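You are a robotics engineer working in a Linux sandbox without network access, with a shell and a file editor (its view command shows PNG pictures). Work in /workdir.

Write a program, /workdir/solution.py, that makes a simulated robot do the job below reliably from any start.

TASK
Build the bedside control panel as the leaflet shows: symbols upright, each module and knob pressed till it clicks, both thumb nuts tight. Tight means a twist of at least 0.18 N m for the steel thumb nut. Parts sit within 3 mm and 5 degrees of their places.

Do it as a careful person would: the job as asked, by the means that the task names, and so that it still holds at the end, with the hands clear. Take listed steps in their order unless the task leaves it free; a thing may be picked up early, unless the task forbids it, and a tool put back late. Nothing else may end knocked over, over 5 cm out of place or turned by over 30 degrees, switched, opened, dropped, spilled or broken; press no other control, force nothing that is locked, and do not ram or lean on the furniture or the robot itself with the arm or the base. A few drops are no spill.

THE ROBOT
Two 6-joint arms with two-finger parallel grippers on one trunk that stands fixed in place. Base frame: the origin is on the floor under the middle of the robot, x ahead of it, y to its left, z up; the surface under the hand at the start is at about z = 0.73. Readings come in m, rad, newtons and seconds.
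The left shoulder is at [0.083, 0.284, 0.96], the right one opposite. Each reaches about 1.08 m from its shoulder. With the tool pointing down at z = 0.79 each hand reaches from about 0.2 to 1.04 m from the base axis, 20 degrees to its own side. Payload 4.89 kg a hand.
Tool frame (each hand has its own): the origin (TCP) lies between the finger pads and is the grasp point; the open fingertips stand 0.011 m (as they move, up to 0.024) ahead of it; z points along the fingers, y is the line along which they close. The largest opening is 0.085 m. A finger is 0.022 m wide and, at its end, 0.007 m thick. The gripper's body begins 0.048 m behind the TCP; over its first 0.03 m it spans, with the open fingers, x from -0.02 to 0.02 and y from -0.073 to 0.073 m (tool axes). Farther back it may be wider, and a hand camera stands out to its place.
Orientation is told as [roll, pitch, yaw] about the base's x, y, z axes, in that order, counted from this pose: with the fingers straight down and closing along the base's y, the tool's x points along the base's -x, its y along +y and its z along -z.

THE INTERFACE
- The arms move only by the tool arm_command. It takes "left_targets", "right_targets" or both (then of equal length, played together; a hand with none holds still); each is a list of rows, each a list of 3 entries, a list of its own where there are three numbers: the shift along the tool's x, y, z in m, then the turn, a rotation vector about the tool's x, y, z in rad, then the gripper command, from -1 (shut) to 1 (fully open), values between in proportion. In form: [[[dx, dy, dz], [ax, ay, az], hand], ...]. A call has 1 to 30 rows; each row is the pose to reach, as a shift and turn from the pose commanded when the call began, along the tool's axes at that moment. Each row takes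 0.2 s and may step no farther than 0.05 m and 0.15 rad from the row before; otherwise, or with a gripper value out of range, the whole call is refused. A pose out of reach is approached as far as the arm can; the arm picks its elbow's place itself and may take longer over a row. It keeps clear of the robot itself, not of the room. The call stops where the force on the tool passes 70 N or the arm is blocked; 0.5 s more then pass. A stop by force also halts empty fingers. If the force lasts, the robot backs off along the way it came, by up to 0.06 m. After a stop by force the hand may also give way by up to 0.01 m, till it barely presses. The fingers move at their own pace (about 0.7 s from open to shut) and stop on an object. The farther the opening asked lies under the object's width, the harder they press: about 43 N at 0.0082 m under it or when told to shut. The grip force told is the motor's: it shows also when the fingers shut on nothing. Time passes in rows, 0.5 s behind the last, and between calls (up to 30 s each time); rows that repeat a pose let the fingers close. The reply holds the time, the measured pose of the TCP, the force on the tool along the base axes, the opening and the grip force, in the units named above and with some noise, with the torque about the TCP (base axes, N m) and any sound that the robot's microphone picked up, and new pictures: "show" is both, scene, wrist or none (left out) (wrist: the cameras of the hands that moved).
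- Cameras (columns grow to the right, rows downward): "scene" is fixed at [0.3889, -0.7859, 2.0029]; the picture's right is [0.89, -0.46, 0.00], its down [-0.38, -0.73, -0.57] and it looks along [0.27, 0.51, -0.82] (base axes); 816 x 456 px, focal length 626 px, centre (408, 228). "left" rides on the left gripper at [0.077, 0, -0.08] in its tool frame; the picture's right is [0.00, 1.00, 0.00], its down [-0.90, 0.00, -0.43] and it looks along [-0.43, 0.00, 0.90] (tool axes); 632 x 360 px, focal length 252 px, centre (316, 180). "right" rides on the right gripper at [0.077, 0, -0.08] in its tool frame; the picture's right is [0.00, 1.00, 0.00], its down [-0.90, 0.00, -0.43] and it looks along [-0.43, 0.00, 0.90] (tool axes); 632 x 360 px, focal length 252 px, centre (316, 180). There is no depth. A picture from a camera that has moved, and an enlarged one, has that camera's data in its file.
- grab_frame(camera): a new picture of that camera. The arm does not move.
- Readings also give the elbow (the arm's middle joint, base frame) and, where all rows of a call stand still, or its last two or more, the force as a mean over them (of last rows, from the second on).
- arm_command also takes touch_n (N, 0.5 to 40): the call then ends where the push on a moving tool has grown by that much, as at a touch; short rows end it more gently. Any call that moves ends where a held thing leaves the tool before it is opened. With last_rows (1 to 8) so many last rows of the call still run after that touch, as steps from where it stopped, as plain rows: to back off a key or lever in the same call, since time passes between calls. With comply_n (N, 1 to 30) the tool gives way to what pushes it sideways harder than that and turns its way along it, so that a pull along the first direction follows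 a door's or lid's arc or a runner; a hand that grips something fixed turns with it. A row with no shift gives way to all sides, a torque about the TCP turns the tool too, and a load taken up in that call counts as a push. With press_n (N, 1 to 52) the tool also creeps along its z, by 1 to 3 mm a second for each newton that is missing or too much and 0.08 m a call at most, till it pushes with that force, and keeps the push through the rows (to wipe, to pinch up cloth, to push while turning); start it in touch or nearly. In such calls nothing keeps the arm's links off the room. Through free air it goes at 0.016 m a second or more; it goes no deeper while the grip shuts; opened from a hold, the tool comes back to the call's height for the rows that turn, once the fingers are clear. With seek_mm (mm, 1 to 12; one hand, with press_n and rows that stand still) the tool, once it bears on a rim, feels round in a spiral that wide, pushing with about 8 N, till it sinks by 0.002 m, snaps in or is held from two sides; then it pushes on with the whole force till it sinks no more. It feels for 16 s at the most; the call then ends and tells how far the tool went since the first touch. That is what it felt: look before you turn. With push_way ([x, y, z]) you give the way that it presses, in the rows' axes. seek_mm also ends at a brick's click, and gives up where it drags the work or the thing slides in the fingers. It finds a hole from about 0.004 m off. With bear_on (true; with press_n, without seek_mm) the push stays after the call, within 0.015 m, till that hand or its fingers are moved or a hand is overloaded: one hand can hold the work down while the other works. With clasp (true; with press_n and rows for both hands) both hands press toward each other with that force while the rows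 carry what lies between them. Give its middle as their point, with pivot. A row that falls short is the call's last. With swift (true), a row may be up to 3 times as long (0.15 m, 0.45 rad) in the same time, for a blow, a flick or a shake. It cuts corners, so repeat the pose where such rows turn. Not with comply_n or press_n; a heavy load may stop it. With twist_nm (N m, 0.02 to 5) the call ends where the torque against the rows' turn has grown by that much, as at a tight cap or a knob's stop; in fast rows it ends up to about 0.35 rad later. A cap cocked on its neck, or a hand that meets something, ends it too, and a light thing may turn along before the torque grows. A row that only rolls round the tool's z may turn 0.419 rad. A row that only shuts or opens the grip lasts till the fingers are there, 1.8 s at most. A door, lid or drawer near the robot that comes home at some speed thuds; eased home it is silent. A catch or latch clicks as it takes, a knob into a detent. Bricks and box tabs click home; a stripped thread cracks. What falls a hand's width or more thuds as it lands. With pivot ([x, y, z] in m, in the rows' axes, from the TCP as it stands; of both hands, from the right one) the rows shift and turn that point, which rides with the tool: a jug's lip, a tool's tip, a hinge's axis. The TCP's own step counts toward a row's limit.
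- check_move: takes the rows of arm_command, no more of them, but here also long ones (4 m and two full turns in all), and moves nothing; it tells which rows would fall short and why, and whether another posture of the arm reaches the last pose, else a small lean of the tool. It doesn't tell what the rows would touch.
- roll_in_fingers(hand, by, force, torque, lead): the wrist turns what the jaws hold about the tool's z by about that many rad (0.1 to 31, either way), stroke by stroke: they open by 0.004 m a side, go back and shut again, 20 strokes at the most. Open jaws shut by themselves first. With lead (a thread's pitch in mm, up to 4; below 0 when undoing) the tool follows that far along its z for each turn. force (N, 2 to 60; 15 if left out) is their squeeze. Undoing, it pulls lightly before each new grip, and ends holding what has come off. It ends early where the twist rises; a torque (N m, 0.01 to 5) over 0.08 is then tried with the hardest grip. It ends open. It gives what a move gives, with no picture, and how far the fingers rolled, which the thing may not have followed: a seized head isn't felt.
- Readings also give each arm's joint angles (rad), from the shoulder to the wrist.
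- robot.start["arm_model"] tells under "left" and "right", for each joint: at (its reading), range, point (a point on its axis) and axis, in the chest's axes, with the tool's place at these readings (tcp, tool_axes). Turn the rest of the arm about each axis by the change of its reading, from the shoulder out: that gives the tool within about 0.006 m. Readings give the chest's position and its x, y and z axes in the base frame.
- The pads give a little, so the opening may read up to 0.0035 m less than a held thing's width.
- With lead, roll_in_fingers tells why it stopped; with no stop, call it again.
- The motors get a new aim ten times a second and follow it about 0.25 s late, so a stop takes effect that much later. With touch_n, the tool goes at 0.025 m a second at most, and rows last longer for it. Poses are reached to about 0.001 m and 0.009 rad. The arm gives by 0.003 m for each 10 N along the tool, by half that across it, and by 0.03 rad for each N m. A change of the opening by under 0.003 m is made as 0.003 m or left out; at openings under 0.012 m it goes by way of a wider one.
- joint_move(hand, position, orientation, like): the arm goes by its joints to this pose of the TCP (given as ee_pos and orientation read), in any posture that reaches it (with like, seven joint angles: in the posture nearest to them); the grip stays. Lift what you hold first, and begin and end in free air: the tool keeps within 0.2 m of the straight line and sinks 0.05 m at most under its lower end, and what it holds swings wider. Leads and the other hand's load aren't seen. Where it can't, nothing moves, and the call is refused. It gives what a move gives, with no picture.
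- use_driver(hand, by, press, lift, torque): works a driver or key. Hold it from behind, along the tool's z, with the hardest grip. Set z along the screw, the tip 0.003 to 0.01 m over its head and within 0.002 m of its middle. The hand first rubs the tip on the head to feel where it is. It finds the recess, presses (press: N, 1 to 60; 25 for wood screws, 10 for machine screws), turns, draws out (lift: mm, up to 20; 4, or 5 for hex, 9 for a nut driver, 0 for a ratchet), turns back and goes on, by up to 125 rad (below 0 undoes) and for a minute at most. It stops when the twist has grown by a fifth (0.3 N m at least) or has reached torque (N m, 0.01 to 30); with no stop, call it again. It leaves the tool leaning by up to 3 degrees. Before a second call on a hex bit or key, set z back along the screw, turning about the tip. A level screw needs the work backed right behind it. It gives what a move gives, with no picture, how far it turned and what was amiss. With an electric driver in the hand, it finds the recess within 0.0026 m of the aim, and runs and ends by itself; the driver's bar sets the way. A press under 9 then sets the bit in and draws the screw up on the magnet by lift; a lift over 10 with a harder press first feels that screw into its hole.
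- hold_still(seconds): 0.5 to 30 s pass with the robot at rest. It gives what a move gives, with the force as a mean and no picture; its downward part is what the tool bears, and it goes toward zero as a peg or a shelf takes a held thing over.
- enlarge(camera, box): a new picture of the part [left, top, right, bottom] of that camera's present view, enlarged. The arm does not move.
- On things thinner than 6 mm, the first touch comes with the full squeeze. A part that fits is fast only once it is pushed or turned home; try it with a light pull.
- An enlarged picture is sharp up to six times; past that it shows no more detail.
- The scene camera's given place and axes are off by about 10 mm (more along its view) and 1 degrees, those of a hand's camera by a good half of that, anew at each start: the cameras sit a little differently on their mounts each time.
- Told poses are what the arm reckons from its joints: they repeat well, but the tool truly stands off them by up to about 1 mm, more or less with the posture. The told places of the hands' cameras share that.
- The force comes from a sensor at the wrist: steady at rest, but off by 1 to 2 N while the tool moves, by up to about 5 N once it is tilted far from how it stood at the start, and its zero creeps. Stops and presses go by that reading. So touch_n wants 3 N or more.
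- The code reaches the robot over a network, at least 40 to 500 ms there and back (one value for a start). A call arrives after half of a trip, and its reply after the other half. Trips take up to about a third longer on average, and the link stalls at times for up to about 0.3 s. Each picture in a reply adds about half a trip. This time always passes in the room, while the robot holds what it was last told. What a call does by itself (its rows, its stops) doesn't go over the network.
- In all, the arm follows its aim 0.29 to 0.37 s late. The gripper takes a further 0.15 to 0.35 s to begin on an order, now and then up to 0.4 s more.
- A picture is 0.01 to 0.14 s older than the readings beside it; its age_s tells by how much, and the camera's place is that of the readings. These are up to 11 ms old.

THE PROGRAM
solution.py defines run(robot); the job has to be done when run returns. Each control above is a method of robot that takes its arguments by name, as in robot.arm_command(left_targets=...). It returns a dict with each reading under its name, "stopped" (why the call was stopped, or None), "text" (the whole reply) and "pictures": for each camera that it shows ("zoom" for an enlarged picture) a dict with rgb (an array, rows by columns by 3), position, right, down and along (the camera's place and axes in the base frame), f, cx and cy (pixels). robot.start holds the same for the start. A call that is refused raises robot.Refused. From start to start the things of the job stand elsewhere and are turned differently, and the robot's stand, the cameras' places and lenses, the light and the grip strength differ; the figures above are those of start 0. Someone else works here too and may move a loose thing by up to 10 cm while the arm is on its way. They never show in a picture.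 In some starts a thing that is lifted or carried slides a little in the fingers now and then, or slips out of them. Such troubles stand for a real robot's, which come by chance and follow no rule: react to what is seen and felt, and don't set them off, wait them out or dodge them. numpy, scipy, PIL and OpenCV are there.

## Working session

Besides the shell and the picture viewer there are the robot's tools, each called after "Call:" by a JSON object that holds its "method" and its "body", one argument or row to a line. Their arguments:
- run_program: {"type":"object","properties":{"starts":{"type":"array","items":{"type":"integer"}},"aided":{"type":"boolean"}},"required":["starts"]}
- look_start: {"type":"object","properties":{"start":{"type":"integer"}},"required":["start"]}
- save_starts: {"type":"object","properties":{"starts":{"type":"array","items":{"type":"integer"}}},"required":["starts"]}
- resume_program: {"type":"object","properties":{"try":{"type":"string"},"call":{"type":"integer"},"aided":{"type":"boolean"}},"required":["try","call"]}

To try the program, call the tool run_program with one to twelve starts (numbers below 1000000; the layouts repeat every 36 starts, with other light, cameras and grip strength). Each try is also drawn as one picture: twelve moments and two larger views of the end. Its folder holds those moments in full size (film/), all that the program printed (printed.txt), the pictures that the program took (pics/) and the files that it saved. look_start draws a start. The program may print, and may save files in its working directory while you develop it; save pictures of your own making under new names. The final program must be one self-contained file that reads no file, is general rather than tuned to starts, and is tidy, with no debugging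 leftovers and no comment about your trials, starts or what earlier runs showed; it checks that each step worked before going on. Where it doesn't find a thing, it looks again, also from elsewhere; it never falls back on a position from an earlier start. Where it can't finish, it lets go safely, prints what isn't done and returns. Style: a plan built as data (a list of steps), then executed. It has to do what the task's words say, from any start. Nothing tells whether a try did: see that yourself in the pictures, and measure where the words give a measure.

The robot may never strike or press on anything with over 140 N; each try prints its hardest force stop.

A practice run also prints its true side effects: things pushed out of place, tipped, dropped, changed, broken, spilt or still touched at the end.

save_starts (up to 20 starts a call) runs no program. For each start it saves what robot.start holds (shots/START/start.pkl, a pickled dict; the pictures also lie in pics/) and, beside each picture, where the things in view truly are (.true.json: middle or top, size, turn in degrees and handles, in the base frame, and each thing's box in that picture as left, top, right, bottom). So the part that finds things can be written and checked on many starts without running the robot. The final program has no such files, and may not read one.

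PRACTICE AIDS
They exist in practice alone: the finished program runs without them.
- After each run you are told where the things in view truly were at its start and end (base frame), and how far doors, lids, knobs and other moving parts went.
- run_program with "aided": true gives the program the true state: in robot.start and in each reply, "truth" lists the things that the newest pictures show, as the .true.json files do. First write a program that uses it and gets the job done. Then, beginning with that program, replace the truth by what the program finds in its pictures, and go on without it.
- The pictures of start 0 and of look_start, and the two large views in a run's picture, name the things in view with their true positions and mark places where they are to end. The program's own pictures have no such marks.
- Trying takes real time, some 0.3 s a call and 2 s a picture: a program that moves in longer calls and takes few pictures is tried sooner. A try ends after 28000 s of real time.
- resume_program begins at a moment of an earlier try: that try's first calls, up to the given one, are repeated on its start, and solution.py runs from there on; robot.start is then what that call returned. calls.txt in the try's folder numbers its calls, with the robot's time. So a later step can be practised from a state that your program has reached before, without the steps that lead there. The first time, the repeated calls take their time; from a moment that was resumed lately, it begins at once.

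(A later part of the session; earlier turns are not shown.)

```bash
cd /workdir; sed -n 520,1010p src/main.py
```

```text
        step = give * robust_step(rates, offsets - now, clear, np.r_[np.zeros(6), mount] / give, spread)
        T, mount[:] = nudged(T, step[:6]), mount + step[6:]
    return settle(shape, T, close, give[:6])


# ---------------------------------------------------------------- finding things

SEEN = 0.55  # the support from which a part counts as seen


class Grid:
    """Square cells over a part of the table; rows run along x, columns along y."""

    def __init__(self, low, high, cell):
        self.low, self.cell = np.array(low[:2], float), cell
        self.shape = tuple(np.ceil((np.array(high[:2]) - self.low) / cell).astype(int))

    def index(self, points):
        return np.rint((points[..., :2] - self.low) / self.cell).astype(int)

    def place(self, index):
        return self.low + self.cell * np.asarray(index)

    def outline(self, points):
        """The points' convex outline, as OpenCV draws it."""
        return cv2.convexHull(self.index(points)[:, ::-1].astype(np.int32))

    def points(self, z, every=1):
        flat = self.place(np.stack(np.mgrid[:self.shape[0]:every, :self.shape[1]:every], -1))
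        return np.dstack([flat, np.full(flat.shape[:2], z)])


def edge_field(views, grid, z):
    """The views' edges laid onto the level plane z, where those at that height agree, as doubled directions."""
    field, total = np.zeros((*grid.shape, 2), np.float32), np.zeros(grid.shape, np.float32)
    coarse = grid.points(z, 4)
    for view in views:
        camera = view.camera()
        weight = (camera[2, 3] - z) ** 2 / ((coarse - camera[:3, 3]) ** 2).sum(2) ** 2
        usable = weight > 0.05 * weight.max()
        usable[usable] = view.sees(coarse[usable])
        weight = cv2.erode((weight * usable).astype(np.float32), None)
        if not weight.any():
            continue
        left, top, width, height = cv2.boundingRect((weight > 0).astype(np.uint8))
        window = np.s_[4 * top:4 * (top + height), 4 * left:4 * (left + width)]
        size = total[window].shape[::-1]
        weight = cv2.resize(weight[top:top + height, left:left + width], size)
        flat = cv2.GaussianBlur(view.laid_flat(coarse[top, left], grid.cell, size), (0, 0), 0.6)
        dx, dy = cv2.Sobel(flat, -1, 0, 1, scale=1 / 8), cv2.Sobel(flat, -1, 1, 0, scale=1 / 8)
        xx, yy, xy = (np.einsum('ijk,ijk->ij', a, b) / 3 for a, b in ((dx, dx), (dy, dy), (dx, dy)))
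        field[window] += np.dstack([xx - yy, 2 * xy]) * (weight / (xx + yy + Edges.FAINT ** 2))[..., None]
        total[window] += weight
    return cv2.GaussianBlur(field / np.maximum(total, 0.1)[..., None], (0, 0), 0.7)


class Scan:
    """How well the top edges of a shape that rests at `rest` match the views, cell by cell, at the best yaw."""

    def __init__(self, shape, rest, yaws, views, grid):
        self.shape, self.rest, self.grid = shape, rest, grid
        R = rest[:3, :3]
        points, tangents, _ = shape.edges_from(R.T @ [0.01, 0.02, 50])
        points, tangents = points @ R.T, tangents @ R.T
        alike = (abs(points[:, 2, None] - points[:, 2]) < 2 * MM) & (abs(tangents[:, 2]) < 0.5)
        top = alike[(alike.sum(1) * (1 + points[:, 2])).argmax()]
        points, tangents = points[top], tangents[top]
        field = cv2.split(edge_field(views, grid, rest[2, 3] + points[:, 2].mean()))
        half = int(np.linalg.norm(points[:, :2], axis=1).max() / grid.cell) + 2
        self.score, self.yaw = np.zeros(grid.shape, np.float32), np.zeros(grid.shape, np.float32)
        along_x = abs(tangents[:, 0]) > abs(tangents[:, 1])

        def match(points, tangents, yaw):
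            cells = tuple(np.rint(points @ turn(yaw * Z).T / grid.cell).astype(int).T[:2] + half)
            doubled = 2 * (np.arctan2(tangents[:, 1], tangents[:, 0]) + yaw)
            total = 0
            for channel, weights in zip(field, (-np.cos(doubled), -np.sin(doubled))):
                kernel = np.zeros((2 * half + 1,) * 2, np.float32)
                np.add.at(kernel, cells, weights / len(points))
                total = total + cv2.filter2D(channel, -1, kernel, borderType=cv2.BORDER_CONSTANT)
            return np.maximum(total, 0)

        for yaw in np.radians(yaws):
            score = np.sqrt(match(points[along_x], tangents[along_x], yaw) * match(points[~along_x], tangents[~along_x], yaw))
            self.yaw[score > self.score] = yaw
            self.score = np.maximum(self.score, score)

    def best(self, allowed=True):
        """The best score among the allowed cells, and the pose that has it."""
        score = self.score * allowed
        peak = np.unravel_index(score.argmax(), score.shape)
        return score[peak], pose(turn(self.yaw[peak] * Z) @ self.rest[:3, :3], [*self.grid.place(peak), self.rest[2, 3]])


def nearest_views(views, T, count=4):
    """The views that show this place best: from near, not at a glancing angle, and with little of its surroundings cut off."""
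    around = T[:3, 3] + CORNERS * [0.03, 0.03, 0.012]

    def blur(view):
        ray = view.told[:3, 3] - T[:3, 3]
        return np.linalg.norm(ray) / view.focal / min(unit(ray)[2], 0.7) * (3 - 2 * view.sees(around).mean())

    return sorted((view for view in views if view.sees(T[None, :3, 3])[0]), key=blur)[:count]


def table_colour(view, T, floor):
    ring = np.array([[*(T[:2, 3] + r * (turn(a * DEG * Z) @ X)[:2]), floor] for a in range(0, 360, 10) for r in (0.04, 0.05, 0.07)])
    ring = ring[view.sees(ring)]
    if len(ring) < 8:
        return None
    colours = view.sample(view.project(ring)[None])[0] + 1
    level = colours.sum(1)
    return colours[abs(level / np.sort(level)[len(level) * 2 // 3] - 1) < 0.12].mean(0)


def top_colours(sort, T, views, tables):
    """For each uppermost face: whether it is a module's black body, and its colour against the table's."""
    up = np.rint(T[2, :3])
    boxes = sort.shape.boxes[:1 + sort.module]
    levels = boxes[:, 0] @ up + boxes[:, 1] @ abs(up)
    spread = np.array(list(itertools.product(np.linspace(-0.7, 0.7, 6), repeat=3))) * (1 - abs(up)) + up
    found = []
    for i in np.flatnonzero(levels > levels.max() - 2 * MM):
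        points = carry(T, boxes[i, 0] + np.unique(spread, axis=0) * boxes[i, 1])
        seen = [(v, table, points[v.sees(points)]) for v, table in zip(views, tables) if table is not None]
        colours = [np.median(v.sample(v.project(p)[None])[0] + 1, 0) / table for v, table, p in seen if len(p) > 5]
        if colours:
            found.append((i < len(boxes) - 1, np.median(np.log(colours), 0)))
    return found


def colour_misfit(seen, expected, shiny):
    off = seen - expected
    return math.hypot(off.mean() / (0.25 if shiny else 0.12), np.linalg.norm(off - off.mean()) / 0.06)


def print_match(kind, T, views):
    """How well the part's face shows this kind's print, from -1 to 1; None if no view shows the face."""
    half = kind.sort.half
    reach = half[0] * 0.68 if kind.sort.round else half[0] - 2 * MM
    x, y = np.mgrid[-reach:reach:0.6 * MM, -20 * MM:20 * MM:0.6 * MM].reshape(2, -1)
    wanted = abs(y) < reach if kind.sort.round else np.hypot(x, y) > (12 * MM if kind.sort is DIALS else -1)
    face = np.column_stack([x, y, np.full(len(x), half[2])])[wanted]
    points = carry(T, face)
    sharpness = [v.focal * (T[:3, 2] @ ray) / (ray @ ray) for v in views for ray in [v.told[:3, 3] - points[0]]]
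    for i in np.argsort(sharpness)[::-1]:
        seen = views[i].sees(points)
        if sharpness[i] > 400 and seen.mean() > 0.7 and T[:3, 2] @ unit(views[i].told[:3, 3] - points[0]) > 0.35:
            both = np.array([views[i].sample(views[i].project(points[seen])[None])[0].mean(1), kind.ink_at(face[seen])])
            upper = face[seen, 1] > 0
            for part in (upper, ~upper) if kind.sort is SWITCHES else (upper | ~upper,):  # a rocker's halves are lit unlike
                both[:, part] -= both[:, part].mean(1, keepdims=True)
            return float(unit(both[0]) @ unit(both[1]))
    return None


class Part:
    """A loose part: where it lies, and how badly each kind that it could be fits its looks."""
    FLIPS = [np.diag([*signs, 1.0]) for signs in ((1, 1, 1), (-1, -1, 1), (1, -1, -1), (-1, 1, -1))]

    def __init__(self, kind, T):
        self.kind, self.T, self.support = kind, T, 1.0
        self.misfit, self.last_read = {kind: 0.0}, {}

    @property
    def sort(self):
        return self.kind.sort

    @property
    def shape(self):
        return self.kind.sort.shape

    def rested(self, floor):
        """Its pose on a table of this height. The face plate keeps its own, as it may be propped on something."""
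        return self.T if self.kind is FACE_PLATE else self.sort.rested(self.T, floor)

    def read(self, views, floor):
        """Decides from colours, print and outline what the part is and which way round it lies."""
        kinds = [k for k in SMALL_KINDS if k.sort.half[0] == self.sort.half[0]]
        tables = [table_colour(v, self.T, floor) for v in views]
        give = extents((2, 0.1), (2, 0.1), (0.3, 0.1 if self.sort.round and abs(self.T[2, 2]) > 0.5 else 4))
        readings = []
        for sort, flip in itertools.product(dict.fromkeys(k.sort for k in kinds), self.FLIPS):
            if sort.round and flip[0, 0] < 0:
                continue
            T = sort.rested(self.T @ flip, floor)
            T = search(sort.shape, T, views, extents((2.5, 0), (2.5, 0), (0, 0))) if sort.round else T
            T, support = settle(sort.shape, T, views, give)
            would_topple = abs(T[2, :3]).max() < 0.97 and not (sort is DIALS and T[2, 2] < 0)
            face_down = T[2, 2] < -0.5
            doubt = 0.3 * (flip is not self.FLIPS[0]) + 1.5 * face_down + 20 * would_topple
            if sort.round and face_down:
                doubt += 15 * max(0.4 - settle(sort.underside, T @ self.FLIPS[2], views, give / 4)[1], -0.3)
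            colours = top_colours(sort, T, views, tables)
            for kind in (k for k in kinds if k.sort is sort):
                shown = T @ self.FLIPS[2] if sort is NUTS and face_down else T  # a nut's hole goes right through
                match = print_match(kind, shown, views) if kind.ink is not None else None
                misfit = sum(colour_misfit(c, BLACK if is_body else kind.colour, kind.shiny) for is_body, c in colours)
                misfit += 15 * (1 - support) + (0 if match is None else 10 * (0.3 - match))
                readings.append((misfit + doubt, kind, T, support))
        self.last_read = {reading[1]: reading for reading in sorted(readings, key=lambda reading: -reading[0])}
        self.misfit = {kind: reading[0] for kind, reading in self.last_read.items()}
        self.take_for(min(kinds, key=self.misfit.get))

    def take_for(self, kind):
        """Settles on this kind, and on the pose that fitted it best in the last reading."""
        _, self.kind, self.T, self.support = self.last_read[kind]


# The ways in which parts come to rest: a kind that stands for its like, its tilt, and the yaws to try.
LYING, ON_END = turn(-90 * DEG * Y), turn(90 * DEG * X)
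RESTS = [(MASTER, LYING, 180), (MASTER, np.eye(3), 180), (MASTER, ON_END, 180), (SOCKET, np.eye(3), 180),
         (SOCKET, LYING, 180), (SOCKET, ON_END, 180), (BLACK_KNOB, np.eye(3), 1)]


# Rests without a level face for a scan to find: round parts on their rims, and a dial on its shaft and one edge.
ODD_RESTS = [(BLACK_KNOB, LYING, 180), (THUMB_NUT, LYING, 360),
             (FAN, turn(155.5 * DEG * X), 360), (FAN, turn(157.5 * DEG * Y), 360)]


def odd_guesses(T, views, floor):
    """The best first guesses at a part that lies near T in one of the odd rests."""
    fits = [(kind, *align(kind.sort.shape, kind.sort.rested(pose(turn(yaw * DEG * Z) @ R, T[:3, 3]), floor), views[:2],
                          extents((10, 0), (10, 0), (0, 15))))
            for kind, R, yaws in ODD_RESTS for yaw in range(0, yaws, 30)]
    return [(kind, T, 8) for kind, T, _ in sorted(fits, key=lambda fit: -fit[2])[:4]]


def best_reading(guesses, views, floor):
    """The part that fits best, starting from guesses (kind, pose, degrees of yaw to try); None if none fits."""
    parts = []
    for kind, T, spin in guesses:
        T, support = align(kind.sort.shape, T, views, extents((3, 0), (3, 0), (0, spin)))
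        if support > 0.45:
            parts.append(Part(kind, T))
            parts[-1].read(views, floor)
    on_rim = lambda part: part.sort.round and abs(part.T[2, 2]) < 0.5  # few edges show, and they fit many things
    parts = [part for part in parts if part.support > SEEN + 0.12 * on_rim(part) and part.misfit[part.kind] < 14]
    return min(parts, key=lambda part: part.misfit[part.kind], default=None)


def find_parts(views, grid, allowed, floor, thorough):
    """The small parts that the views show on the allowed cells."""
    scans = [Scan(kind.sort.shape, kind.sort.rested(pose(R), floor), range(0, yaws, 10), views, grid) for kind, R, yaws in RESTS]
    allowed, parts = allowed.astype(np.uint8), []
    for _ in range(80):
        score, T = max((scan.best(allowed) for scan in scans), key=lambda found: found[0])
        if score < (0.2 if thorough else 0.28):
            break
        centre = tuple(int(i) for i in grid.index(T[:3, 3])[::-1])
        around = cv2.circle(np.zeros_like(allowed), centre, int(16 * MM / grid.cell), 1, -1) & allowed
        near = nearest_views(views, T)
        guesses = [(kind, at, 8 * (yaws > 1)) for scan, (kind, _, yaws) in zip(scans, RESTS)
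                   for rival, at in [scan.best(around)] if rival > 0.55 * score]
        part = best_reading(guesses, near, floor)
        if thorough and (not part or part.misfit[part.kind] > 4):
            part = best_reading(guesses + odd_guesses(T, near, floor), near, floor)
        if part:
            parts.append(part)
            cv2.fillConvexPoly(allowed, grid.outline(carry(part.T, CORNERS * (part.sort.half + 14 * MM))), 0)
        cv2.circle(allowed, centre, int(8 * MM / grid.cell), 0, -1)
    return parts


def fit_propped(shape, T, views):
    """Fits a long flat shape that may lie tilted either way, starting from a rough level pose."""
    for scale in (1, 1, 0.4):
        for span in (extents((0, 20), (20, 0), (20, 5)), extents((20, 0), (0, 10), (20, 5))):
            T = search(shape, T, views, scale * span, T[:3, :3])
        T, support = settle(shape, T, views, extents((3, 2), (3, 2), (3, 2)))
    return T, support


def find_round_stray(views, grid, allowed, floor):
    """Points on top of a nut or knob that lies, flat or on its rim, on something higher than the table; or None."""
    ring = np.array([turn(angle * DEG * Z) @ [radius * MM, 0, 7.5 * MM] for angle in range(0, 360, 15) for radius in (6, 8, 10)])
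    fits = []
    for height, sort in itertools.product(range(24, 66, 4), (NUTS, KNOBS)):
        rest, disc = pose(at=Z * (floor + height * MM)), sort.shape.prisms[0]
        _, T = Scan(sort.shape, rest, [0], views, grid).best(allowed)
        T, support = align(sort.shape, T, views, extents((3, 0), (3, 0), (4, 0)), extents((0, 8), (0, 8), (0, 0)))
        pattern = np.median([np.log(view.sample(view.project(carry(T, ring))[None])[0] + 20).std(0).mean() for view in views])
        fits.append((support - pattern, sort.top(T)))
        profile = Shape([Prism('box', 0, 0, disc.top - disc.bottom, disc.width, 0, 4)], 3)
        _, T = Scan(profile, rest, range(0, 180, 10), views, grid).best(allowed)
        T, support = align(sort.shape, T @ pose(LYING), views, extents((4, 0), (4, 0), (6, 15)))
        fits.append((support - 0.2, sort.top(T)))
    score, top = max(fits, key=lambda fit: fit[0])
    return top if score > 0.62 else None


def agreement(views, grid, z):
    """How well the patterns of the views agree on the level plane z, from 0 to 1; it takes three views."""
    coarse, size = grid.points(z, 6), grid.shape[::-1]
    total = squares = count = 0
    for view in views:
        seen = view.sees(coarse.reshape(-1, 3)).reshape(coarse.shape[:2])
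        seen = cv2.resize(cv2.erode(seen.astype(np.float32), None), size)
        flat = np.sqrt(view.laid_flat(coarse[0, 0], grid.cell, size) + 8) * 24
        flat -= cv2.GaussianBlur(flat, (0, 0), 2)
        flat *= (seen / np.sqrt(cv2.GaussianBlur((flat ** 2).sum(2), (0, 0), 2.5) + Edges.FAINT ** 2))[..., None]
        total, squares, count = total + flat, squares + (flat ** 2).sum(2), count + seen
    return cv2.GaussianBlur((total ** 2).sum(2) - squares, (0, 0), 2.5) / np.maximum(count * (count - 1), 6)


def find_stray(views, grid, known, floor):
    """Points on the biggest thing of a part's size that stands above the `known` heights; None if there is none."""
    levels = floor + np.arange(-4, 92, 2) * MM
    scores = np.array([agreement(views, grid, z) for z in levels])
    best, points = scores.max(0), grid.points(0) + levels[scores.argmax(0), None] * Z
    odd = (best > 0.5) & (points[..., 2] > floor + known + 3 * MM)
    doubts = 0
    for view in views:  # a real point hides what lies behind it
        eye, rays = view.camera()[:3, 3], points[odd] - view.camera()[:3, 3]
        behind = eye + rays * ((levels[:, None] - eye[2]) / rays[:, 2])[..., None]
        rows, columns = np.moveaxis(np.clip(grid.index(behind), 0, np.array(grid.shape) - 1), -1, 0)
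        rivals = scores[np.arange(len(levels))[:, None], rows, columns] * (abs(levels[:, None] - points[odd][:, 2]) > 9 * MM)
        doubts += rivals.max(0, initial=0) > best[odd] - 0.05
    odd[odd] = doubts < 2
    count, labels = cv2.connectedComponents(cv2.dilate(odd.astype(np.uint8), np.ones((11, 11))))
    for blob in sorted((points[odd & (labels == i)] for i in range(1, count)), key=len, reverse=True):
        blob = blob[abs(blob[:, 2] - np.median(blob[:, 2])) < 16 * MM]
        if len(blob) > 100 and 12 * MM < min(cv2.minAreaRect(blob[:, :2].astype(np.float32))[1]) < 65 * MM:
            return blob
    return None


# ---------------------------------------------------------------- the arms

class Trouble(Exception):
    """Something went otherwise than planned; things `near` that point may have moved."""

    def __init__(self, what, near=None):
        super().__init__(what)
        self.near = None if near is None else np.array(near[:3, 3])


class Stuck(Exception):
    """The work cannot go on."""


Posture = namedtuple('Posture', 'stretch roll bulk')


class Arm:
    """One arm: its readings, its reach, and its moves and pictures."""
    MAX_STRETCH, MAX_ROLL = 0.808, 2.95
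    # The room that a wrist joint takes; most of it downward, where the forearm ends.
    JOINT = 0.06 * np.vstack([np.eye(3), np.diag([-1, -1, -1.4]), unit(CORNERS), CORNERS[::2] * [0.45, 0.45, 1.3]])

    def __init__(self, robot, side, room):
        self.robot, self.side, self.room = robot, side, room
        self.sign = 1 if side == 'right' else -1
        self.root = np.add(robot.start['chest position'], robot.start['arm_model'][side]['point'][0])
        self.rest = pose(DOWN, (0.45, -0.37 * self.sign, 1.0))
        self.mount, self.floor, self.opening = np.zeros(6), TABLE_HEIGHT, MAX_OPENING
        self.load, self.load_pose, self.load_width = None, None, None
        self.balked = []  # poses that it failed to reach in the present step
        self.whole = robot.start['pictures'].get(side)  # the last picture that was not enlarged
        self._note(robot.start)

    def _note(self, reply):
        roll, pitch, yaw = reply[self.side + '_orientation']
        self.T = pose(turn(yaw * Z) @ turn(pitch * Y) @ turn(roll * X) @ DOWN, reply[self.side + '_ee_pos'])
        self.width, self.twist = reply[self.side + '_width'], reply[self.side + '_torque'][2]
        self.weight = -reply[self.side + '_ft_force'][2]
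        self.stopped = reply.get('stopped')
        self.clicked = any(sound in str(reply.get('heard')) for sound in ('snap', 'click'))

    def posture(self, T):
        """The arm with its tool at T, or None where that is out of reach."""
        along = T[:3, 2]
        wrist = T[:3, 3] - TOOL_LENGTH * along - self.root
        radius = math.hypot(wrist[0], wrist[1])
        if radius < 0.2:
            return None
        pan = math.atan2(wrist[1], wrist[0]) - self.sign * math.asin(WRIST_OFFSET / radius)
        ahead, aside = np.array([math.cos(pan), math.sin(pan), 0]), np.array([-math.sin(pan), math.cos(pan), 0])
        link = unit(np.cross(along, aside))
        knee = wrist - WRIST_LINK * link
        stretch = math.hypot(knee @ ahead, knee[2])
        roll = self.sign * math.atan2(np.cross(T[:3, 0], link) @ along, -link @ T[:3, 0])
        if not 0.24 < stretch < self.MAX_STRETCH or abs(roll) > self.MAX_ROLL or abs(pan) > 1.05 or abs(along @ aside) > 0.9:
            return None
        forearm_end = knee - self.sign * WRIST_OFFSET * aside
        joints = np.array([wrist, (wrist + knee) / 2, knee, (knee + forearm_end) / 2, forearm_end]) + self.root
        if joints[:, 0].min() < 0.16:  # the wrist would meet the trunk
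            return None
        return Posture(stretch, roll, (joints[:, None] + self.JOINT).reshape(-1, 3))

    def points(self, opening=None):
        """The hand and its load, in the tool frame."""
        hand = hand_points(round((self.load_width if self.load else opening or self.opening) / MM))
        return np.vstack([hand, carry(self.load_pose, self.load.sort.skin)]) if self.load else hand

    def aloft(self, T, points=None):
        """T, raised until hand and load clear all the low things on the table."""
        lowest = ((self.points() if points is None else points) @ T[2, :3]).min() + T[2, 3]
        return shifted(T, Z * max(0, self.floor + self.room.travel_height() - lowest))

    def command(self, rows, **options):
        grip = float(np.clip(2 * self.opening / MAX_OPENING - 1, -1, 1))
        rows = [[[float(v) for v in shift], [float(v) for v in spin], grip] for shift, spin in rows]
        start = self.T[:3, 3]
        try:
            self._note(self.robot.arm_command(**{self.side + '_targets': rows}, **options))
        except self.robot.Refused as refusal:
            raise Trouble(f'a move was refused ({refusal})')
        if self.load and self.width < self.load_width - 4 * MM:
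            name, self.load, back = self.load.kind.name, None, start - self.T[:3, 3]  # the stop comes late
            raise Trouble(f'the {name} slipped out of the fingers', shifted(self.T, unit(back) * min(np.linalg.norm(back), 0.08)))

    def row(self, T):
        relative = inverse(self.T) @ T
        return relative[:3, 3], turn_vector(relative)

    def follow(self, poses, repeats=3):
        """Moves through close-set poses in free air, as fast as the rows allow."""
        poses = list(poses)
        goal = poses[-1]
        while poses:
            rows, last = [], (np.zeros(3), np.zeros(3))
            while poses and len(rows) < 28 and np.linalg.norm(last[1]) < 2.8:
                row = self.row(poses.pop(0))
                while poses:
                    farther = self.row(poses[0])
                    if np.linalg.norm(farther[0] - last[0]) > 0.048 or np.linalg.norm(farther[1] - last[1]) > 0.145:
                        break
                    row, _ = farther, poses.pop(0)
                rows.append(last := row)
            self.command(rows + [last] * (not poses))
            if self.stopped:
                self.balk(self.T, f'was stopped ({self.stopped})')
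        distance, angle = gap(self.T, goal)
        if repeats and 6 * MM < distance < 0.04:  # a push leaves the arm's aim behind its pose
            self.follow(glide(self.T, goal, False), repeats - 1)
        elif distance > 0.015 or angle > 0.08:
            self.balk(goal, 'fell short')

    def balk(self, T, how):
        self.balked.append(T)
        raise Trouble(f'the {self.side} arm {how}', self.T if self.stopped else None)

    def go(self, T):
        self.follow(glide(self.T, T, False))

    def lift(self):
        """Straight up to the travelling height."""
        above = self.aloft(self.T)
        if above[2, 3] > self.T[2, 3] + 3 * MM:
            self.go(above)

    def lower(self, T, touch):
        """Sideways to above T, then down to it unless it touches before; returns how far above T it ends."""
        drop = max(self.T[2, 3] - T[2, 3], MM)
        distance, angle = gap(self.T, shifted(T, Z * drop))
        if distance > 0.025 or angle > 0.1:
            self.go(shifted(T, Z * drop))
        slow = min(drop, 10 * MM)
        heights = [*np.linspace(drop, slow, min(18, int((drop - slow) / 0.005) + 1)), *np.linspace(slow, 0, 8)[1:], 0]
        self.command([self.row(shifted(T, Z * h)) for h in heights], touch_n=touch)
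        if 'blocked' in str(self.stopped):
            self.balk(self.T, 'was blocked')
        return self.T[2, 3] - T[2, 3]

    def press(self, force, seek=None):
        """Pushes straight down; tells whether something clicked."""
        options = {'seek_mm': seek} if seek else {}
        self.command([(np.zeros(3), np.zeros(3))] * (3 if seek else 10), press_n=force,
                     push_way=(-self.T[2, :3]).tolist(), **options)
        return self.clicked

    def set_opening(self, opening):
        self.opening = opening
        self.command([(np.zeros(3), np.zeros(3))])

    def let_go(self):
        part, self.load = self.load, None
        part.T = self.T @ self.load_pose
        self.set_opening(self.load_width + 8 * MM)
        return part

    def look(self, at=None, zoom=1):
        """A new picture, if asked enlarged around a point."""
        if zoom == 1:
            picture = self.whole = self.robot.grab_frame(camera=self.side)['pictures'][self.side]
        else:
            size = np.array(self.whole['rgb'].shape[1::-1])
            ray = carry(inverse(self.T), at) - CAMERA_AT
            pixel = size / 2 + self.whole['f'] * np.array([ray[1], ray @ np.cross(CAMERA_LOOKS, Y)]) / (ray @ CAMERA_LOOKS)
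            corner = np.clip(pixel - size / zoom / 2, 0, size - size / zoom)
```

```bash
cd /workdir; sed -n 1010,1480p src/main.py
```

```text
            corner = np.clip(pixel - size / zoom / 2, 0, size - size / zoom)
            picture = self.robot.enlarge(camera=self.side, box=[*corner.tolist(), *(corner + size / zoom).tolist()])['pictures']['zoom']
        return View(picture, self.mount, [(self.T, finger_boxes(max(self.width, 0)) + [[0], [1.5 * MM]])])

    def load_screen(self):
        return [(self.T @ self.load_pose, self.load.shape.boxes + [[0], [1.5 * MM]])] if self.load else []


# ---------------------------------------------------------------- the room

class Room:
    """What is known to stand on the table."""

    def __init__(self):
        self.floor = TABLE_HEIGHT
        self.table = self.leaflet = self.base = None
        self.panel = BASE
        self.loose, self.fitted = [], []

    def seat(self, step, yaw=0):
        return self.base @ pose(turn(yaw * DEG * Z), step.seat)

    def fit(self, step):
        self.fitted.append(step)
        if step.kind.sort.module:
            self.panel = self.panel.joined(step.kind.sort.shape, step.seat)

    def things(self, without=()):
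        """Shapes and poses of all that stands here, but for the parts and shapes in `without`."""
        found = [(LEAFLET, self.leaflet), (self.panel, self.base)]
        found += [(step.kind.sort.shape, self.seat(step)) for step in self.fitted if not step.kind.sort.module]
        found += [(part.shape, part.T) for part in self.loose if part not in without]
        return [(shape, T) for shape, T in found if T is not None and shape not in without]

    def screens(self, around, without=()):
        return [(T, shape.boxes) for shape, T in self.things(without)
                if shape is not LEAFLET and gap(T, around)[0] < 0.25]

    def travel_height(self):
        """How high above the table the lowest point of hand and load has to stay; more over a propped face plate."""
        return 0.07 + sum(part.T[2, 3] - self.floor for part in self.loose if part.kind is FACE_PLATE)

    def on_table(self, points, margin):
        return (abs(carry(inverse(self.table), points)[..., :2]) < TABLE_HALF[:2] - margin).all(-1)


class Relief:
    """The room as a height map, to tell where an arm has room."""
    GRID = Grid((-0.1, -0.9), (1.5, 0.9), 2 * MM)
    # The wall and the bed's headboard beyond the table's left edge, as (middle, half size) in the table's frame.
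    WALLS = np.array([[[0, 0.845, 0], [0.9, 0.2, 2]], [[0.66, 0.775, 0], [0.5, 0.2, 2]]])

    def __init__(self, room, without=()):
        self.heights = np.zeros(self.GRID.shape, np.float32)
        boxes = [carry(T, corners) for shape, T in room.things(without) for corners in shape.corners()]
        if room.table is not None:
            boxes += [carry(room.table, middle + CORNERS * half) for middle, half in self.WALLS]
        for corners in sorted(boxes, key=lambda c: c[:, 2].max()):
            cv2.fillConvexPoly(self.heights, self.GRID.outline(corners), float(corners[:, 2].max() - room.floor))
        self.tight = cv2.dilate(self.heights, cv2.getStructuringElement(cv2.MORPH_ELLIPSE, (5, 5))) + 0.5 * MM
        self.ample = cv2.dilate(self.tight, cv2.getStructuringElement(cv2.MORPH_ELLIPSE, (9, 9)))
        self.ample[self.ample > 2 * MM] += 4 * MM

    def cells(self, points):
        return tuple(np.clip(self.GRID.index(points), 0, np.array(self.GRID.shape) - 1).T)

    def strain(self, arm, T, points):
        """How awkward this tool pose is; infinite where it is out of reach or meets something."""
        posture = arm.posture(T)
        if posture is None:
            return math.inf
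        points = np.vstack([carry(T, points), posture.bulk])
        cells, heights = self.cells(points), points[:, 2] - arm.floor
        other_hand = arm.rest[:3, 3] * [1, -1, 1]
        beside = (np.linalg.norm(points[:, :2] - other_hand[:2], axis=1) < 0.13) & (points[:, 2] > other_hand[2] - 0.05)
        if (heights < self.tight[cells]).any() or beside.any():
            return math.inf
        failures = sum(distance < 0.1 and angle < 0.3 for distance, angle in (gap(T, other) for other in arm.balked))
        return (1.5 * (heights < self.ample[cells]).any() + 30 * max(0, posture.stretch - 0.77)
                + 2 * max(0, abs(posture.roll) - 2.6) + 5 * failures)

    def strain_down(self, arm, T, points):
        """The same for a pose that is reached straight from above."""
        strain = self.strain(arm, T, points)
        return strain if strain < math.inf and self.strain(arm, arm.aloft(T, points), points) < math.inf else math.inf

    def clearance(self, points):
        return cv2.distanceTransform((self.heights < 2 * MM).astype(np.uint8), cv2.DIST_L2, 3)[self.cells(points)] * self.GRID.cell

    def route(self, arm, start, goal, points):
        """Close-set poses from start to goal, clear of everything; None if none is found.
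        Both ends have been checked before, so the poses right beside them may fall a little outside the limits.
        A start that lies outside them is left by the shortest way."""
        def passable(T, leeway):
            at_end = any(distance < reach and angle < 5 * reach for (distance, angle), reach in ((gap(T, start), leeway), (gap(T, goal), 0.02)))
            return at_end or self.strain(arm, T, points) < math.inf

        def leg(first, last, leeway):
            for long_way in (False, True):
                poses = [arm.aloft(T, points) for T in glide(first, last, long_way)]
                if all(passable(T, leeway) for T in poses):
                    return poses
            return None

        middle = (start[:3, 3] + goal[:3, 3]) / 2
        places = [(max(middle[0] - x, 0.48), np.clip(middle[1], -0.35, 0.3)) for x in (0.12, 0.25)] + [(0.6, -0.15 * arm.sign)]
        vias = [pose(turn(yaw * DEG * Z) @ DOWN, (*place, arm.floor + 0.15)) for place in places for yaw in (0, 90, -90, 150, -150)]
        for leeway in (0.02,) if self.strain(arm, start, points) < math.inf else (0.02, 0.05, 0.1, 0.15):
            for via in [None] + vias:
                outward = leg(start, goal if via is None else via, leeway)
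                if outward and via is None:
                    return outward
                if outward and (onward := leg(via, goal, 0)):
                    return outward + onward
        return None


# ---------------------------------------------------------------- grips

# `hold` is the tool's pose in the part's frame; `up` is the part's axis that is to point up afterwards.
Grip = namedtuple('Grip', 'cost arm hold width up')
SPARE_OPENING = 10 * MM


def tool_hold(tips, along, closing, width):
    return pose(np.column_stack([np.cross(closing, along), closing, along]), tips - fingertip(width) * along)


def upright_holds(sort):
    """The ways to hold an upright part for fitting it."""
    width = 2 * sort.half[1]
    return [(tool_hold(sort.tips * Z, -Z, turn(yaw * DEG * Z) @ Y, width), width)
            for yaw in range(0, 360, 20 if sort.round else 180)]


def carrying_holds(sort, up):
    """The ways to hold a part that has this axis up, so that it can be set down as it lies or tipped by a quarter turn."""
    if sort is PLATES:
        yield from ((hold, width, Z) for hold, width in upright_holds(sort))
        return
    half = sort.half
    closings = [sign * axis for axis in np.eye(3) if not axis @ up for sign in (1, -1)]
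    if sort.round and up[2] > 0:
        closings = [turn(yaw * DEG * Z) @ Y for yaw in range(0, 360, 30)]
    for closing, lean in itertools.product(closings, np.arange(-60, 61, 7.5)):
        along = turn(lean * DEG * closing) @ -up
        width = 2 * (half[1] if sort.round and not closing[2] else abs(closing) @ half)
        for new_up in (up, np.cross(closing, up), np.cross(up, closing)):
            if along @ new_up < -0.49 and not (sort.round and up[2] > 0 and new_up[2] < 0.5):
                finger = 11 * MM * np.cross(closing, along)
                depth = min((np.linalg.norm(half * u) - abs(finger @ u) - 3 * MM) / -(along @ u) for u in (up, new_up))
                if depth > -4 * MM:
                    yield tool_hold(min(depth, 6 * MM) * along, along, closing, width), width, new_up


def effort(arm, T):
    distance, angle = gap(arm.T, T)
    return 0.3 * distance + 0.15 * angle


def resting_poses(sort, up, at, floor):
    """A part's poses at this spot with that axis up."""
    level = unit(np.cross(up, Z if abs(up[2]) < 0.5 else X))
    R = np.array([level, np.cross(up, level), up])
    return [sort.rested(pose(turn(yaw * DEG * Z) @ R, at), floor) for yaw in range(0, 360, 20)]


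# ---------------------------------------------------------------- the work

Step = namedtuple('Step', 'action kind seat')


class Worker:
    ATTEMPTS = 12

    def __init__(self, robot):
        self.robot, self.room = robot, Room()
        self.arms = [Arm(robot, side, self.room) for side in HANDS]
        self.todo = []
        self.carried_to = None  # the present step, once its part has been taken toward its seat
        self.searches = 0
        self.unsettled = []  # places of the present step's troubles

    # ---- moving

    def use(self, arm):
        """Clears the way for this arm by resting the other one."""
        other = next(a for a in self.arms if a is not arm)
        if gap(other.T, other.rest)[0] > 0.03:
            self.travel(other, other.rest, rest_other=False)

    def travel(self, arm, goal, opening=None, rest_other=True):
        """Goes to the goal, or to the travelling height above it."""
        if rest_other:
            self.use(arm)
        arm.lift()
        points = np.vstack([arm.points(), arm.points(opening)])
        poses = Relief(self.room).route(arm, arm.T, arm.aloft(goal, arm.points(opening)), points)
        if not poses:
            raise Trouble(f'no clear way for the {arm.side} arm')
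        arm.opening = opening or arm.opening
        arm.follow(poses)

    def hover(self, arm, step, hold, opening=None):
        """Goes above the step's seat with this hold on its part, and measures the base; returns the part's seat."""
        for _ in range(3):
            points = hand_points(round((opening or arm.load_width) / MM))
            cost, yaw = self.best_seat(arm, step, self.seat_relief(), hold, points)
            if cost == math.inf:
                break
            self.travel(arm, self.room.seat(step, yaw) @ hold, opening)
            if self.measure_base(arm):
                return self.room.seat(step, yaw)
        raise Trouble(f'the seat of the {step.kind.name} is out of reach')

    # ---- looking

    def look_from(self, arm, T):
        """A view from T, drawn back toward the robot as far as the reach needs."""
        relief = Relief(self.room)
        for back in np.arange(0, 0.2, 0.02):
            if relief.strain(arm, shifted(T, -X * back), arm.points(MAX_OPENING)) < 1:
                self.travel(arm, shifted(T, -X * back), MAX_OPENING)
                return [arm.look()]
        return []

    def look_around(self, arm, target, tilts, distance, high=0):
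        """Views of a point at about these tilts from the vertical, from sides as different as can be reached.
        The point shows `high` degrees above the picture's middle, away from the fingers."""
        relief, taken, views = Relief(self.room), [], []
        opening, ray = None if arm.load else MAX_OPENING, turn(high * DEG * Y) @ CAMERA_LOOKS
        for wanted in tilts:
            options = []
            for yaw, tilt, away in itertools.product(range(0, 360, 20), range(0, 61, 12), (distance, distance + 0.07)):
                R = turn((yaw + 7 * self.searches) * DEG * Z) @ turn((CAMERA_TILT - high - tilt) * DEG * Y) @ DOWN
                T = arm.aloft(pose(R, target - R @ (away * ray + CAMERA_AT)))
                novelty = min([gap(T, other)[1] for other in taken] + [1.6])
                cost = abs(tilt - wanted) / 20 + 10 * (away - distance) - 1.5 * novelty + effort(arm, T)
                options.append((cost + relief.strain(arm, T, arm.points(opening)), T))
            cost, T = min(options, key=lambda option: option[0])
            if cost < math.inf:
                self.travel(arm, T, opening)
                taken.append(T)
                views.append(arm.look())
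                views[-1].screens += arm.load_screen()
        return views

    def sweep(self, arm, rows):
        """Views of this arm's side of the table, row by row: (x, lean in degrees)."""
        columns = [0.37, 0.1] if arm.side == 'left' else [-0.4, -0.1]
        sway = math.sin(2 * self.searches)  # each search looks from elsewhere
        return [view for i, (x, lean) in enumerate(rows) for y in columns[::(-1) ** i]
                for view in self.look_from(arm, pose(turn(0.4 * sway * Z) @ turn(lean * DEG * Y) @ DOWN,
                                                     (x - 0.05 * sway, y, 1.0 - 0.05 * abs(sway))))]

    def sweep_table(self, arm):
        near = self.room.table[0, 3] - TABLE_HALF[0]
        return self.sweep(arm, [(max(near + 0.17, 0.42), 0), (near + 0.34, -5), (near + 0.49, -14)])

    def locate(self, shape, views, yaws, cell, allowed, height=0.0):
        """The best match of a big flat shape anywhere ahead of the robot."""
        grid = Grid((0.15, -0.75), (1.35, 0.7), cell)
        scan = Scan(shape, pose(at=Z * (self.room.floor + height)), yaws, views, grid)
        return scan.best(allowed(grid.points(self.room.floor)))[1]

    def find_base(self, views):
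        room = self.room
        tried = []
        for _ in range(3):
            T = self.locate(room.panel, views, range(0, 360, 3), 3 * MM, lambda points: room.on_table(points, 0.06) & apart(points, tried, 0.04))
            near = nearest_views(views, T, 3)
            supports = [np.mean([pin_down(room.panel, T @ flip, view)[1] for view in near] or 0) for flip in Part.FLIPS[:2]]
            if max(supports) > 0.62:
                room.base = T @ Part.FLIPS[np.argmax(supports)]
                return
            tried.append(T)
        raise Trouble('the base is not to be seen')

    def find_table(self, views):
        ahead = lambda points: (abs(points[..., :2] - [0.75, 0]) < [0.25, 0.16]).all(-1)
        self.room.table = self.locate(TABLE, views, range(-6, 7), 7 * MM, ahead)

    def find_leaflet(self, views):
        room = self.room
        behind = lambda points: (abs(carry(inverse(room.table), points)[..., :2] - [0.28, 0]) < [0.08, 0.25]).all(-1)
        T = self.locate(LEAFLET, views, np.arange(-15, 16, 1.5), 4 * MM, behind)
        T, _ = align(SHEET, T @ SHEET_ON_LEAFLET, views, extents((20, 0), (60, 0), (0, 4)), extents((0, 0.1), (0, 0.1), (1, 0)))
        room.leaflet = T @ inverse(SHEET_ON_LEAFLET)

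    def find_plate(self, views):
        """Looks for the face plate flat on the table, and failing that propped on the base or on a part."""
        room = self.room

        def guess(height, off_base):
            allowed = lambda points: room.on_table(points, 0.04) & apart(points, [room.base], off_base)
            T = self.locate(PLATE, views, range(0, 180, 2), 3 * MM, allowed, height)
            return PLATE, T, nearest_views(views, T)

        T, support = align(*guess(0, 0.14), extents((6, 0), (6, 0), (0, 2)), extents((0, 0.02), (0, 0.02), (1, 0)))
        if support < 0.75:
            fits = [fit_propped(*guess(*where)) for where in ((0.008, 0.14), (0.02, 0.05), (0.03, 0), (0.045, 0))]
            T, support = max([(T, support + 0.05), *fits], key=lambda fit: fit[1])
        if support > 0.65:
            room.loose.append(Part(FACE_PLATE, T))

    def take_stock(self, views, around=None):
        """Drops the known parts that these views don't bear out, and adds those that are new."""
        room = self.room
        for part in list(room.loose):
            near = nearest_views(views, part.T)
            if near and (around is None or np.linalg.norm(part.T[:2, 3] - around[:2]) < 0.15 + part.sort.half[0]):
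                part.T, support = align(part.shape, part.rested(room.floor), near,
                                        extents((4, 0), (4, 0), (0, 0 if part.sort.round else 6)),
                                        extents((0, 0.02), (0, 0.02), (0.5, 0.02)), screens=room.screens(part.T, [part]))
                if support < SEEN:
                    room.loose.remove(part)
        wanted = [step.kind for step in self.todo]
        if FACE_PLATE in wanted and not any(p.kind is FACE_PLATE for p in room.loose + [a.load for a in self.arms if a.load]):
            self.find_plate(views)
        middle, half = (room.table[:2, 3], TABLE_HALF[:2]) if around is None else (around[:2], 0.17)
        grid = Grid(middle - half, middle + half, 1.8 * MM)
        points = grid.points(room.floor)
        relief = Relief(room)
        corners = [room.table @ pose(at=corner * TABLE_HALF) for corner in CORNERS[::2]]  # they look like a part's
        allowed = room.on_table(points, 0.012) & apart(points, corners, 0.06) & (relief.clearance(points).T > 6 * MM)
        for shape, T in room.things():
            if shape is PLATE:
                allowed &= (abs(carry(inverse(T), points)[..., :2]) > [0.14, 0.08]).any(-1)
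        found = find_parts(views, grid, allowed, room.floor, thorough=self.searches > 0)
        room.loose += [part for part in found if relief.clearance(carry(part.T, 0.45 * part.sort.skin)).all()]

    def survey(self):
        """Finds table, leaflet and base, calibrates both cameras on the base, and finds the parts."""
        room, (left, right) = self.room, self.arms
        room.table = room.leaflet = room.base = None
        left.mount[:] = right.mount[:] = 0
        views = {arm: self.sweep(arm, [(0.46, CAMERA_TILT)]) for arm in (left, right)}
        self.find_table(views[left] + views[right])
        for arm in (right, left):
            views[arm] += self.sweep_table(arm)
        self.find_leaflet(views[left] + views[right])
        self.find_base(views[right])
        for arm in (left, right):
            close = self.look_around(arm, room.base[:3, 3] + FRAME_TOP * MM * Z, (24, 0, 48, 0, 48), 0.22)
            T, support = calibrate(room.panel, room.base, close, views[arm])
            if support < 0.75:
                raise Trouble(f'the {arm.side} camera could not be calibrated on the base')
            room.base, arm.floor = T, T[2, 3]
            views[arm] += close
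        room.floor = (left.floor + right.floor) / 2
        views = views[left] + views[right]
        self.find_table(views)
        self.find_leaflet(views)
        self.take_stock(views)

    def search_table(self):
        self.searches += 1
        self.take_stock([view for arm in self.arms for view in self.sweep_table(arm)])

    def look_again(self, arm, point):
        point = np.array([*point[:2], self.room.floor])
        self.take_stock(self.look_around(arm, point, (12, 24, 12), 0.3, high=12), point)

    def search_strays(self):
        """Looks for a missing part where it would not lie flat: where it was lost, on the base and on the face plate."""
        places = [self.room.base[:3, 3]] + [part.T[:3, 3] for part in self.room.loose if part.kind is FACE_PLATE]
        any(self.clear_stray(place) for place in self.unsettled[-1:] + places)

    def share_out(self):
        """The kind that each loose part is to serve as; the kinds still to fit share out the parts by their looks."""
        loose, wanted = self.room.loose, [step.kind for step in self.todo if step.kind]
        misfits = np.array([[part.misfit.get(kind, 1e3) for kind in wanted] for part in loose]).reshape(-1, len(wanted))
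        return {loose[i]: wanted[j] for i, j in zip(*linear_sum_assignment(np.minimum(misfits, 20))) if misfits[i, j] < 20}

    def find(self, kind):
        for search in (lambda: None, self.search_table, self.search_strays):
            search()
            mine = [part for part, share in self.share_out().items() if share is kind]
            if mine:
                return min(mine, key=lambda part: min(effort(arm, part.T) for arm in self.arms) - 2 * part.T[2, 2])
        raise Trouble(f'the {kind.name} is not to be seen')

    def inspect(self, arm, part):
        """Measures and reads a part from just above; tells whether it lies as was thought."""
        before, kind = part.T, part.kind
        small = kind is not FACE_PLATE
        view = arm.look(part.T[:3, 3], 2 if small else 1)
        view.screens += self.room.screens(part.T, [part])
        spin = 0 if part.sort.round and abs(part.T[2, 2]) > 0.5 else 10 if small else 3
        part.T, support = align(part.shape, part.rested(arm.floor), [view], extents((7, 0), (7, 0), (0, spin)),
                                extents((0, 0.02), (0, 0.02), (0.3, 0.02)))
        if small and support > 0.45:
            part.read([view], arm.floor)
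            share = self.share_out().get(part, part.kind)
            if part.misfit[share] < part.misfit[part.kind] + 5:
                part.take_for(share)
            support = max(support, part.support)
        found_again = any(np.linalg.norm(place - part.T[:3, 3]) < 0.01 for place in self.unsettled)
        if support < (0.45 if found_again else SEEN):
            self.room.loose.remove(part)
            raise Trouble(f'the {kind.name} is no longer where it was', before)
        distance, angle = gap(before, part.T)
        return part.kind is kind and distance < 6 * MM and angle < 8 * DEG

    def measure_load(self, arm):
        """Measures how the load sits in the fingers. It may have swung, or slid down between the pads; the picture
        tells little of its distance, so a slide in any other direction has to fit clearly better to be believed."""
        part, T, view = arm.load, arm.T @ arm.load_pose, arm.look()
        axes, down = arm.T[:3, :3], unit(-arm.T[2, :3] * [1, 0, 1])
        axes = axes @ np.column_stack([np.cross(Y, down), Y, down])
        fits = []
        for across, along, swing, doubt in ((0, 4, 5, 0), (0, 10, 12, 0.05), (3, 6, 5, 0.15), (8, 12, 15, 0.3), (14, 14, 35, 0.35)):
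            found, support = align(part.shape, T, [view], extents((across, 0), (1.2, swing), (along, 0)),
                                   extents((0.25, 1), (1, 0), (0, 1)), axes)
            fits.append((support - doubt, found))
        support, found = max(fits, key=lambda fit: fit[0])
        if support < 0.4:
            raise Trouble(f'the {part.kind.name} is not to be made out in the fingers')
        arm.load_pose = inverse(arm.T) @ found

    def check_print(self, arm):
        """Makes sure that no other symbol, and no upside-down one, fits the held module's face clearly better."""
        part, T = arm.load, arm.T @ arm.load_pose
        view = arm.look(T[:3, 3], 2)
        own = print_match(part.kind, T, [view]) or 0
        for kind, flip in itertools.product(part.misfit, Part.FLIPS[:2]):
            if (print_match(kind, T @ flip, [view]) or 0) > max(own + 0.2, 0.5):
                raise Trouble(f'the part in the fingers is not an upright {part.kind.name}')

    def sits(self, arm, step):
        """Looks from above whether the step's part is on its seat, or no more than a push or a thread above it."""
        sort, seat = step.kind.sort, self.room.seat(step)
        view = arm.look(seat[:3, 3], 1 if sort is PLATES else 2)
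        view.screens += [(self.room.base, self.room.panel.boxes - [[0], [MM]])]
        T, support = align(sort.shape, shifted(seat, Z * sort.rim / 3), [view], extents((2.5, 0), (2.5, 0), (sort.rim / MM / 2, 0)),
                           extents((0, 0.5), (0, 0.5), (0, 0 if sort.round else 1)))
        if sort.module:
            return any((print_match(step.kind, at, [view]) or 0) > 0.35 for at in (T, seat))
        return support > 0.72 and T[2, 3] < seat[2, 3] + 4 * MM if sort is PLATES else support > 0.55

    def already_on(self, step):
        """If the step's part was left on its seat by an earlier attempt, returns the arm that is now above it."""
        for grip in self.seat_grips(step)[:1] if self.carried_to else ():
            self.hover(grip.arm, step, grip.hold, grip.width + SPARE_OPENING)
            if self.sits(grip.arm, step):
                return grip.arm
        return None

    def measure_base(self, arm):
        """Measures the base from above a seat; tells whether it stands as was thought."""
        room, before = self.room, self.room.base
        view, screens = arm.look(), room.screens(room.base, [room.panel])
        if self.carried_to and not arm.load:
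            screens.append((room.seat(self.carried_to), self.carried_to.kind.sort.shape.boxes))
        view.screens += arm.load_screen() + screens
        T, support = align(room.panel, levelled(before, arm.floor), [view], extents((6, 0), (6, 0), (0, 3)),
                           extents((0, 0.02), (0, 0.02), (0.3, 0)))
        if support > 0.6:
            room.base = T
        else:
            self.find_base(self.look_around(arm, before[:3, 3], (12, 24), 0.33))
        return support > 0.6 and gap(before, T)[0] < 6 * MM

    # ---- choosing grips and spots

    def seat_relief(self, *without):
        return Relief(self.room, [self.room.panel, *without])

    def best_seat(self, arm, step, relief, hold, points):
        """The least awkward of the step's like seats for this hold, and its cost."""
        seats = [self.room.seat(step, yaw) for yaw in step.kind.turns]
```

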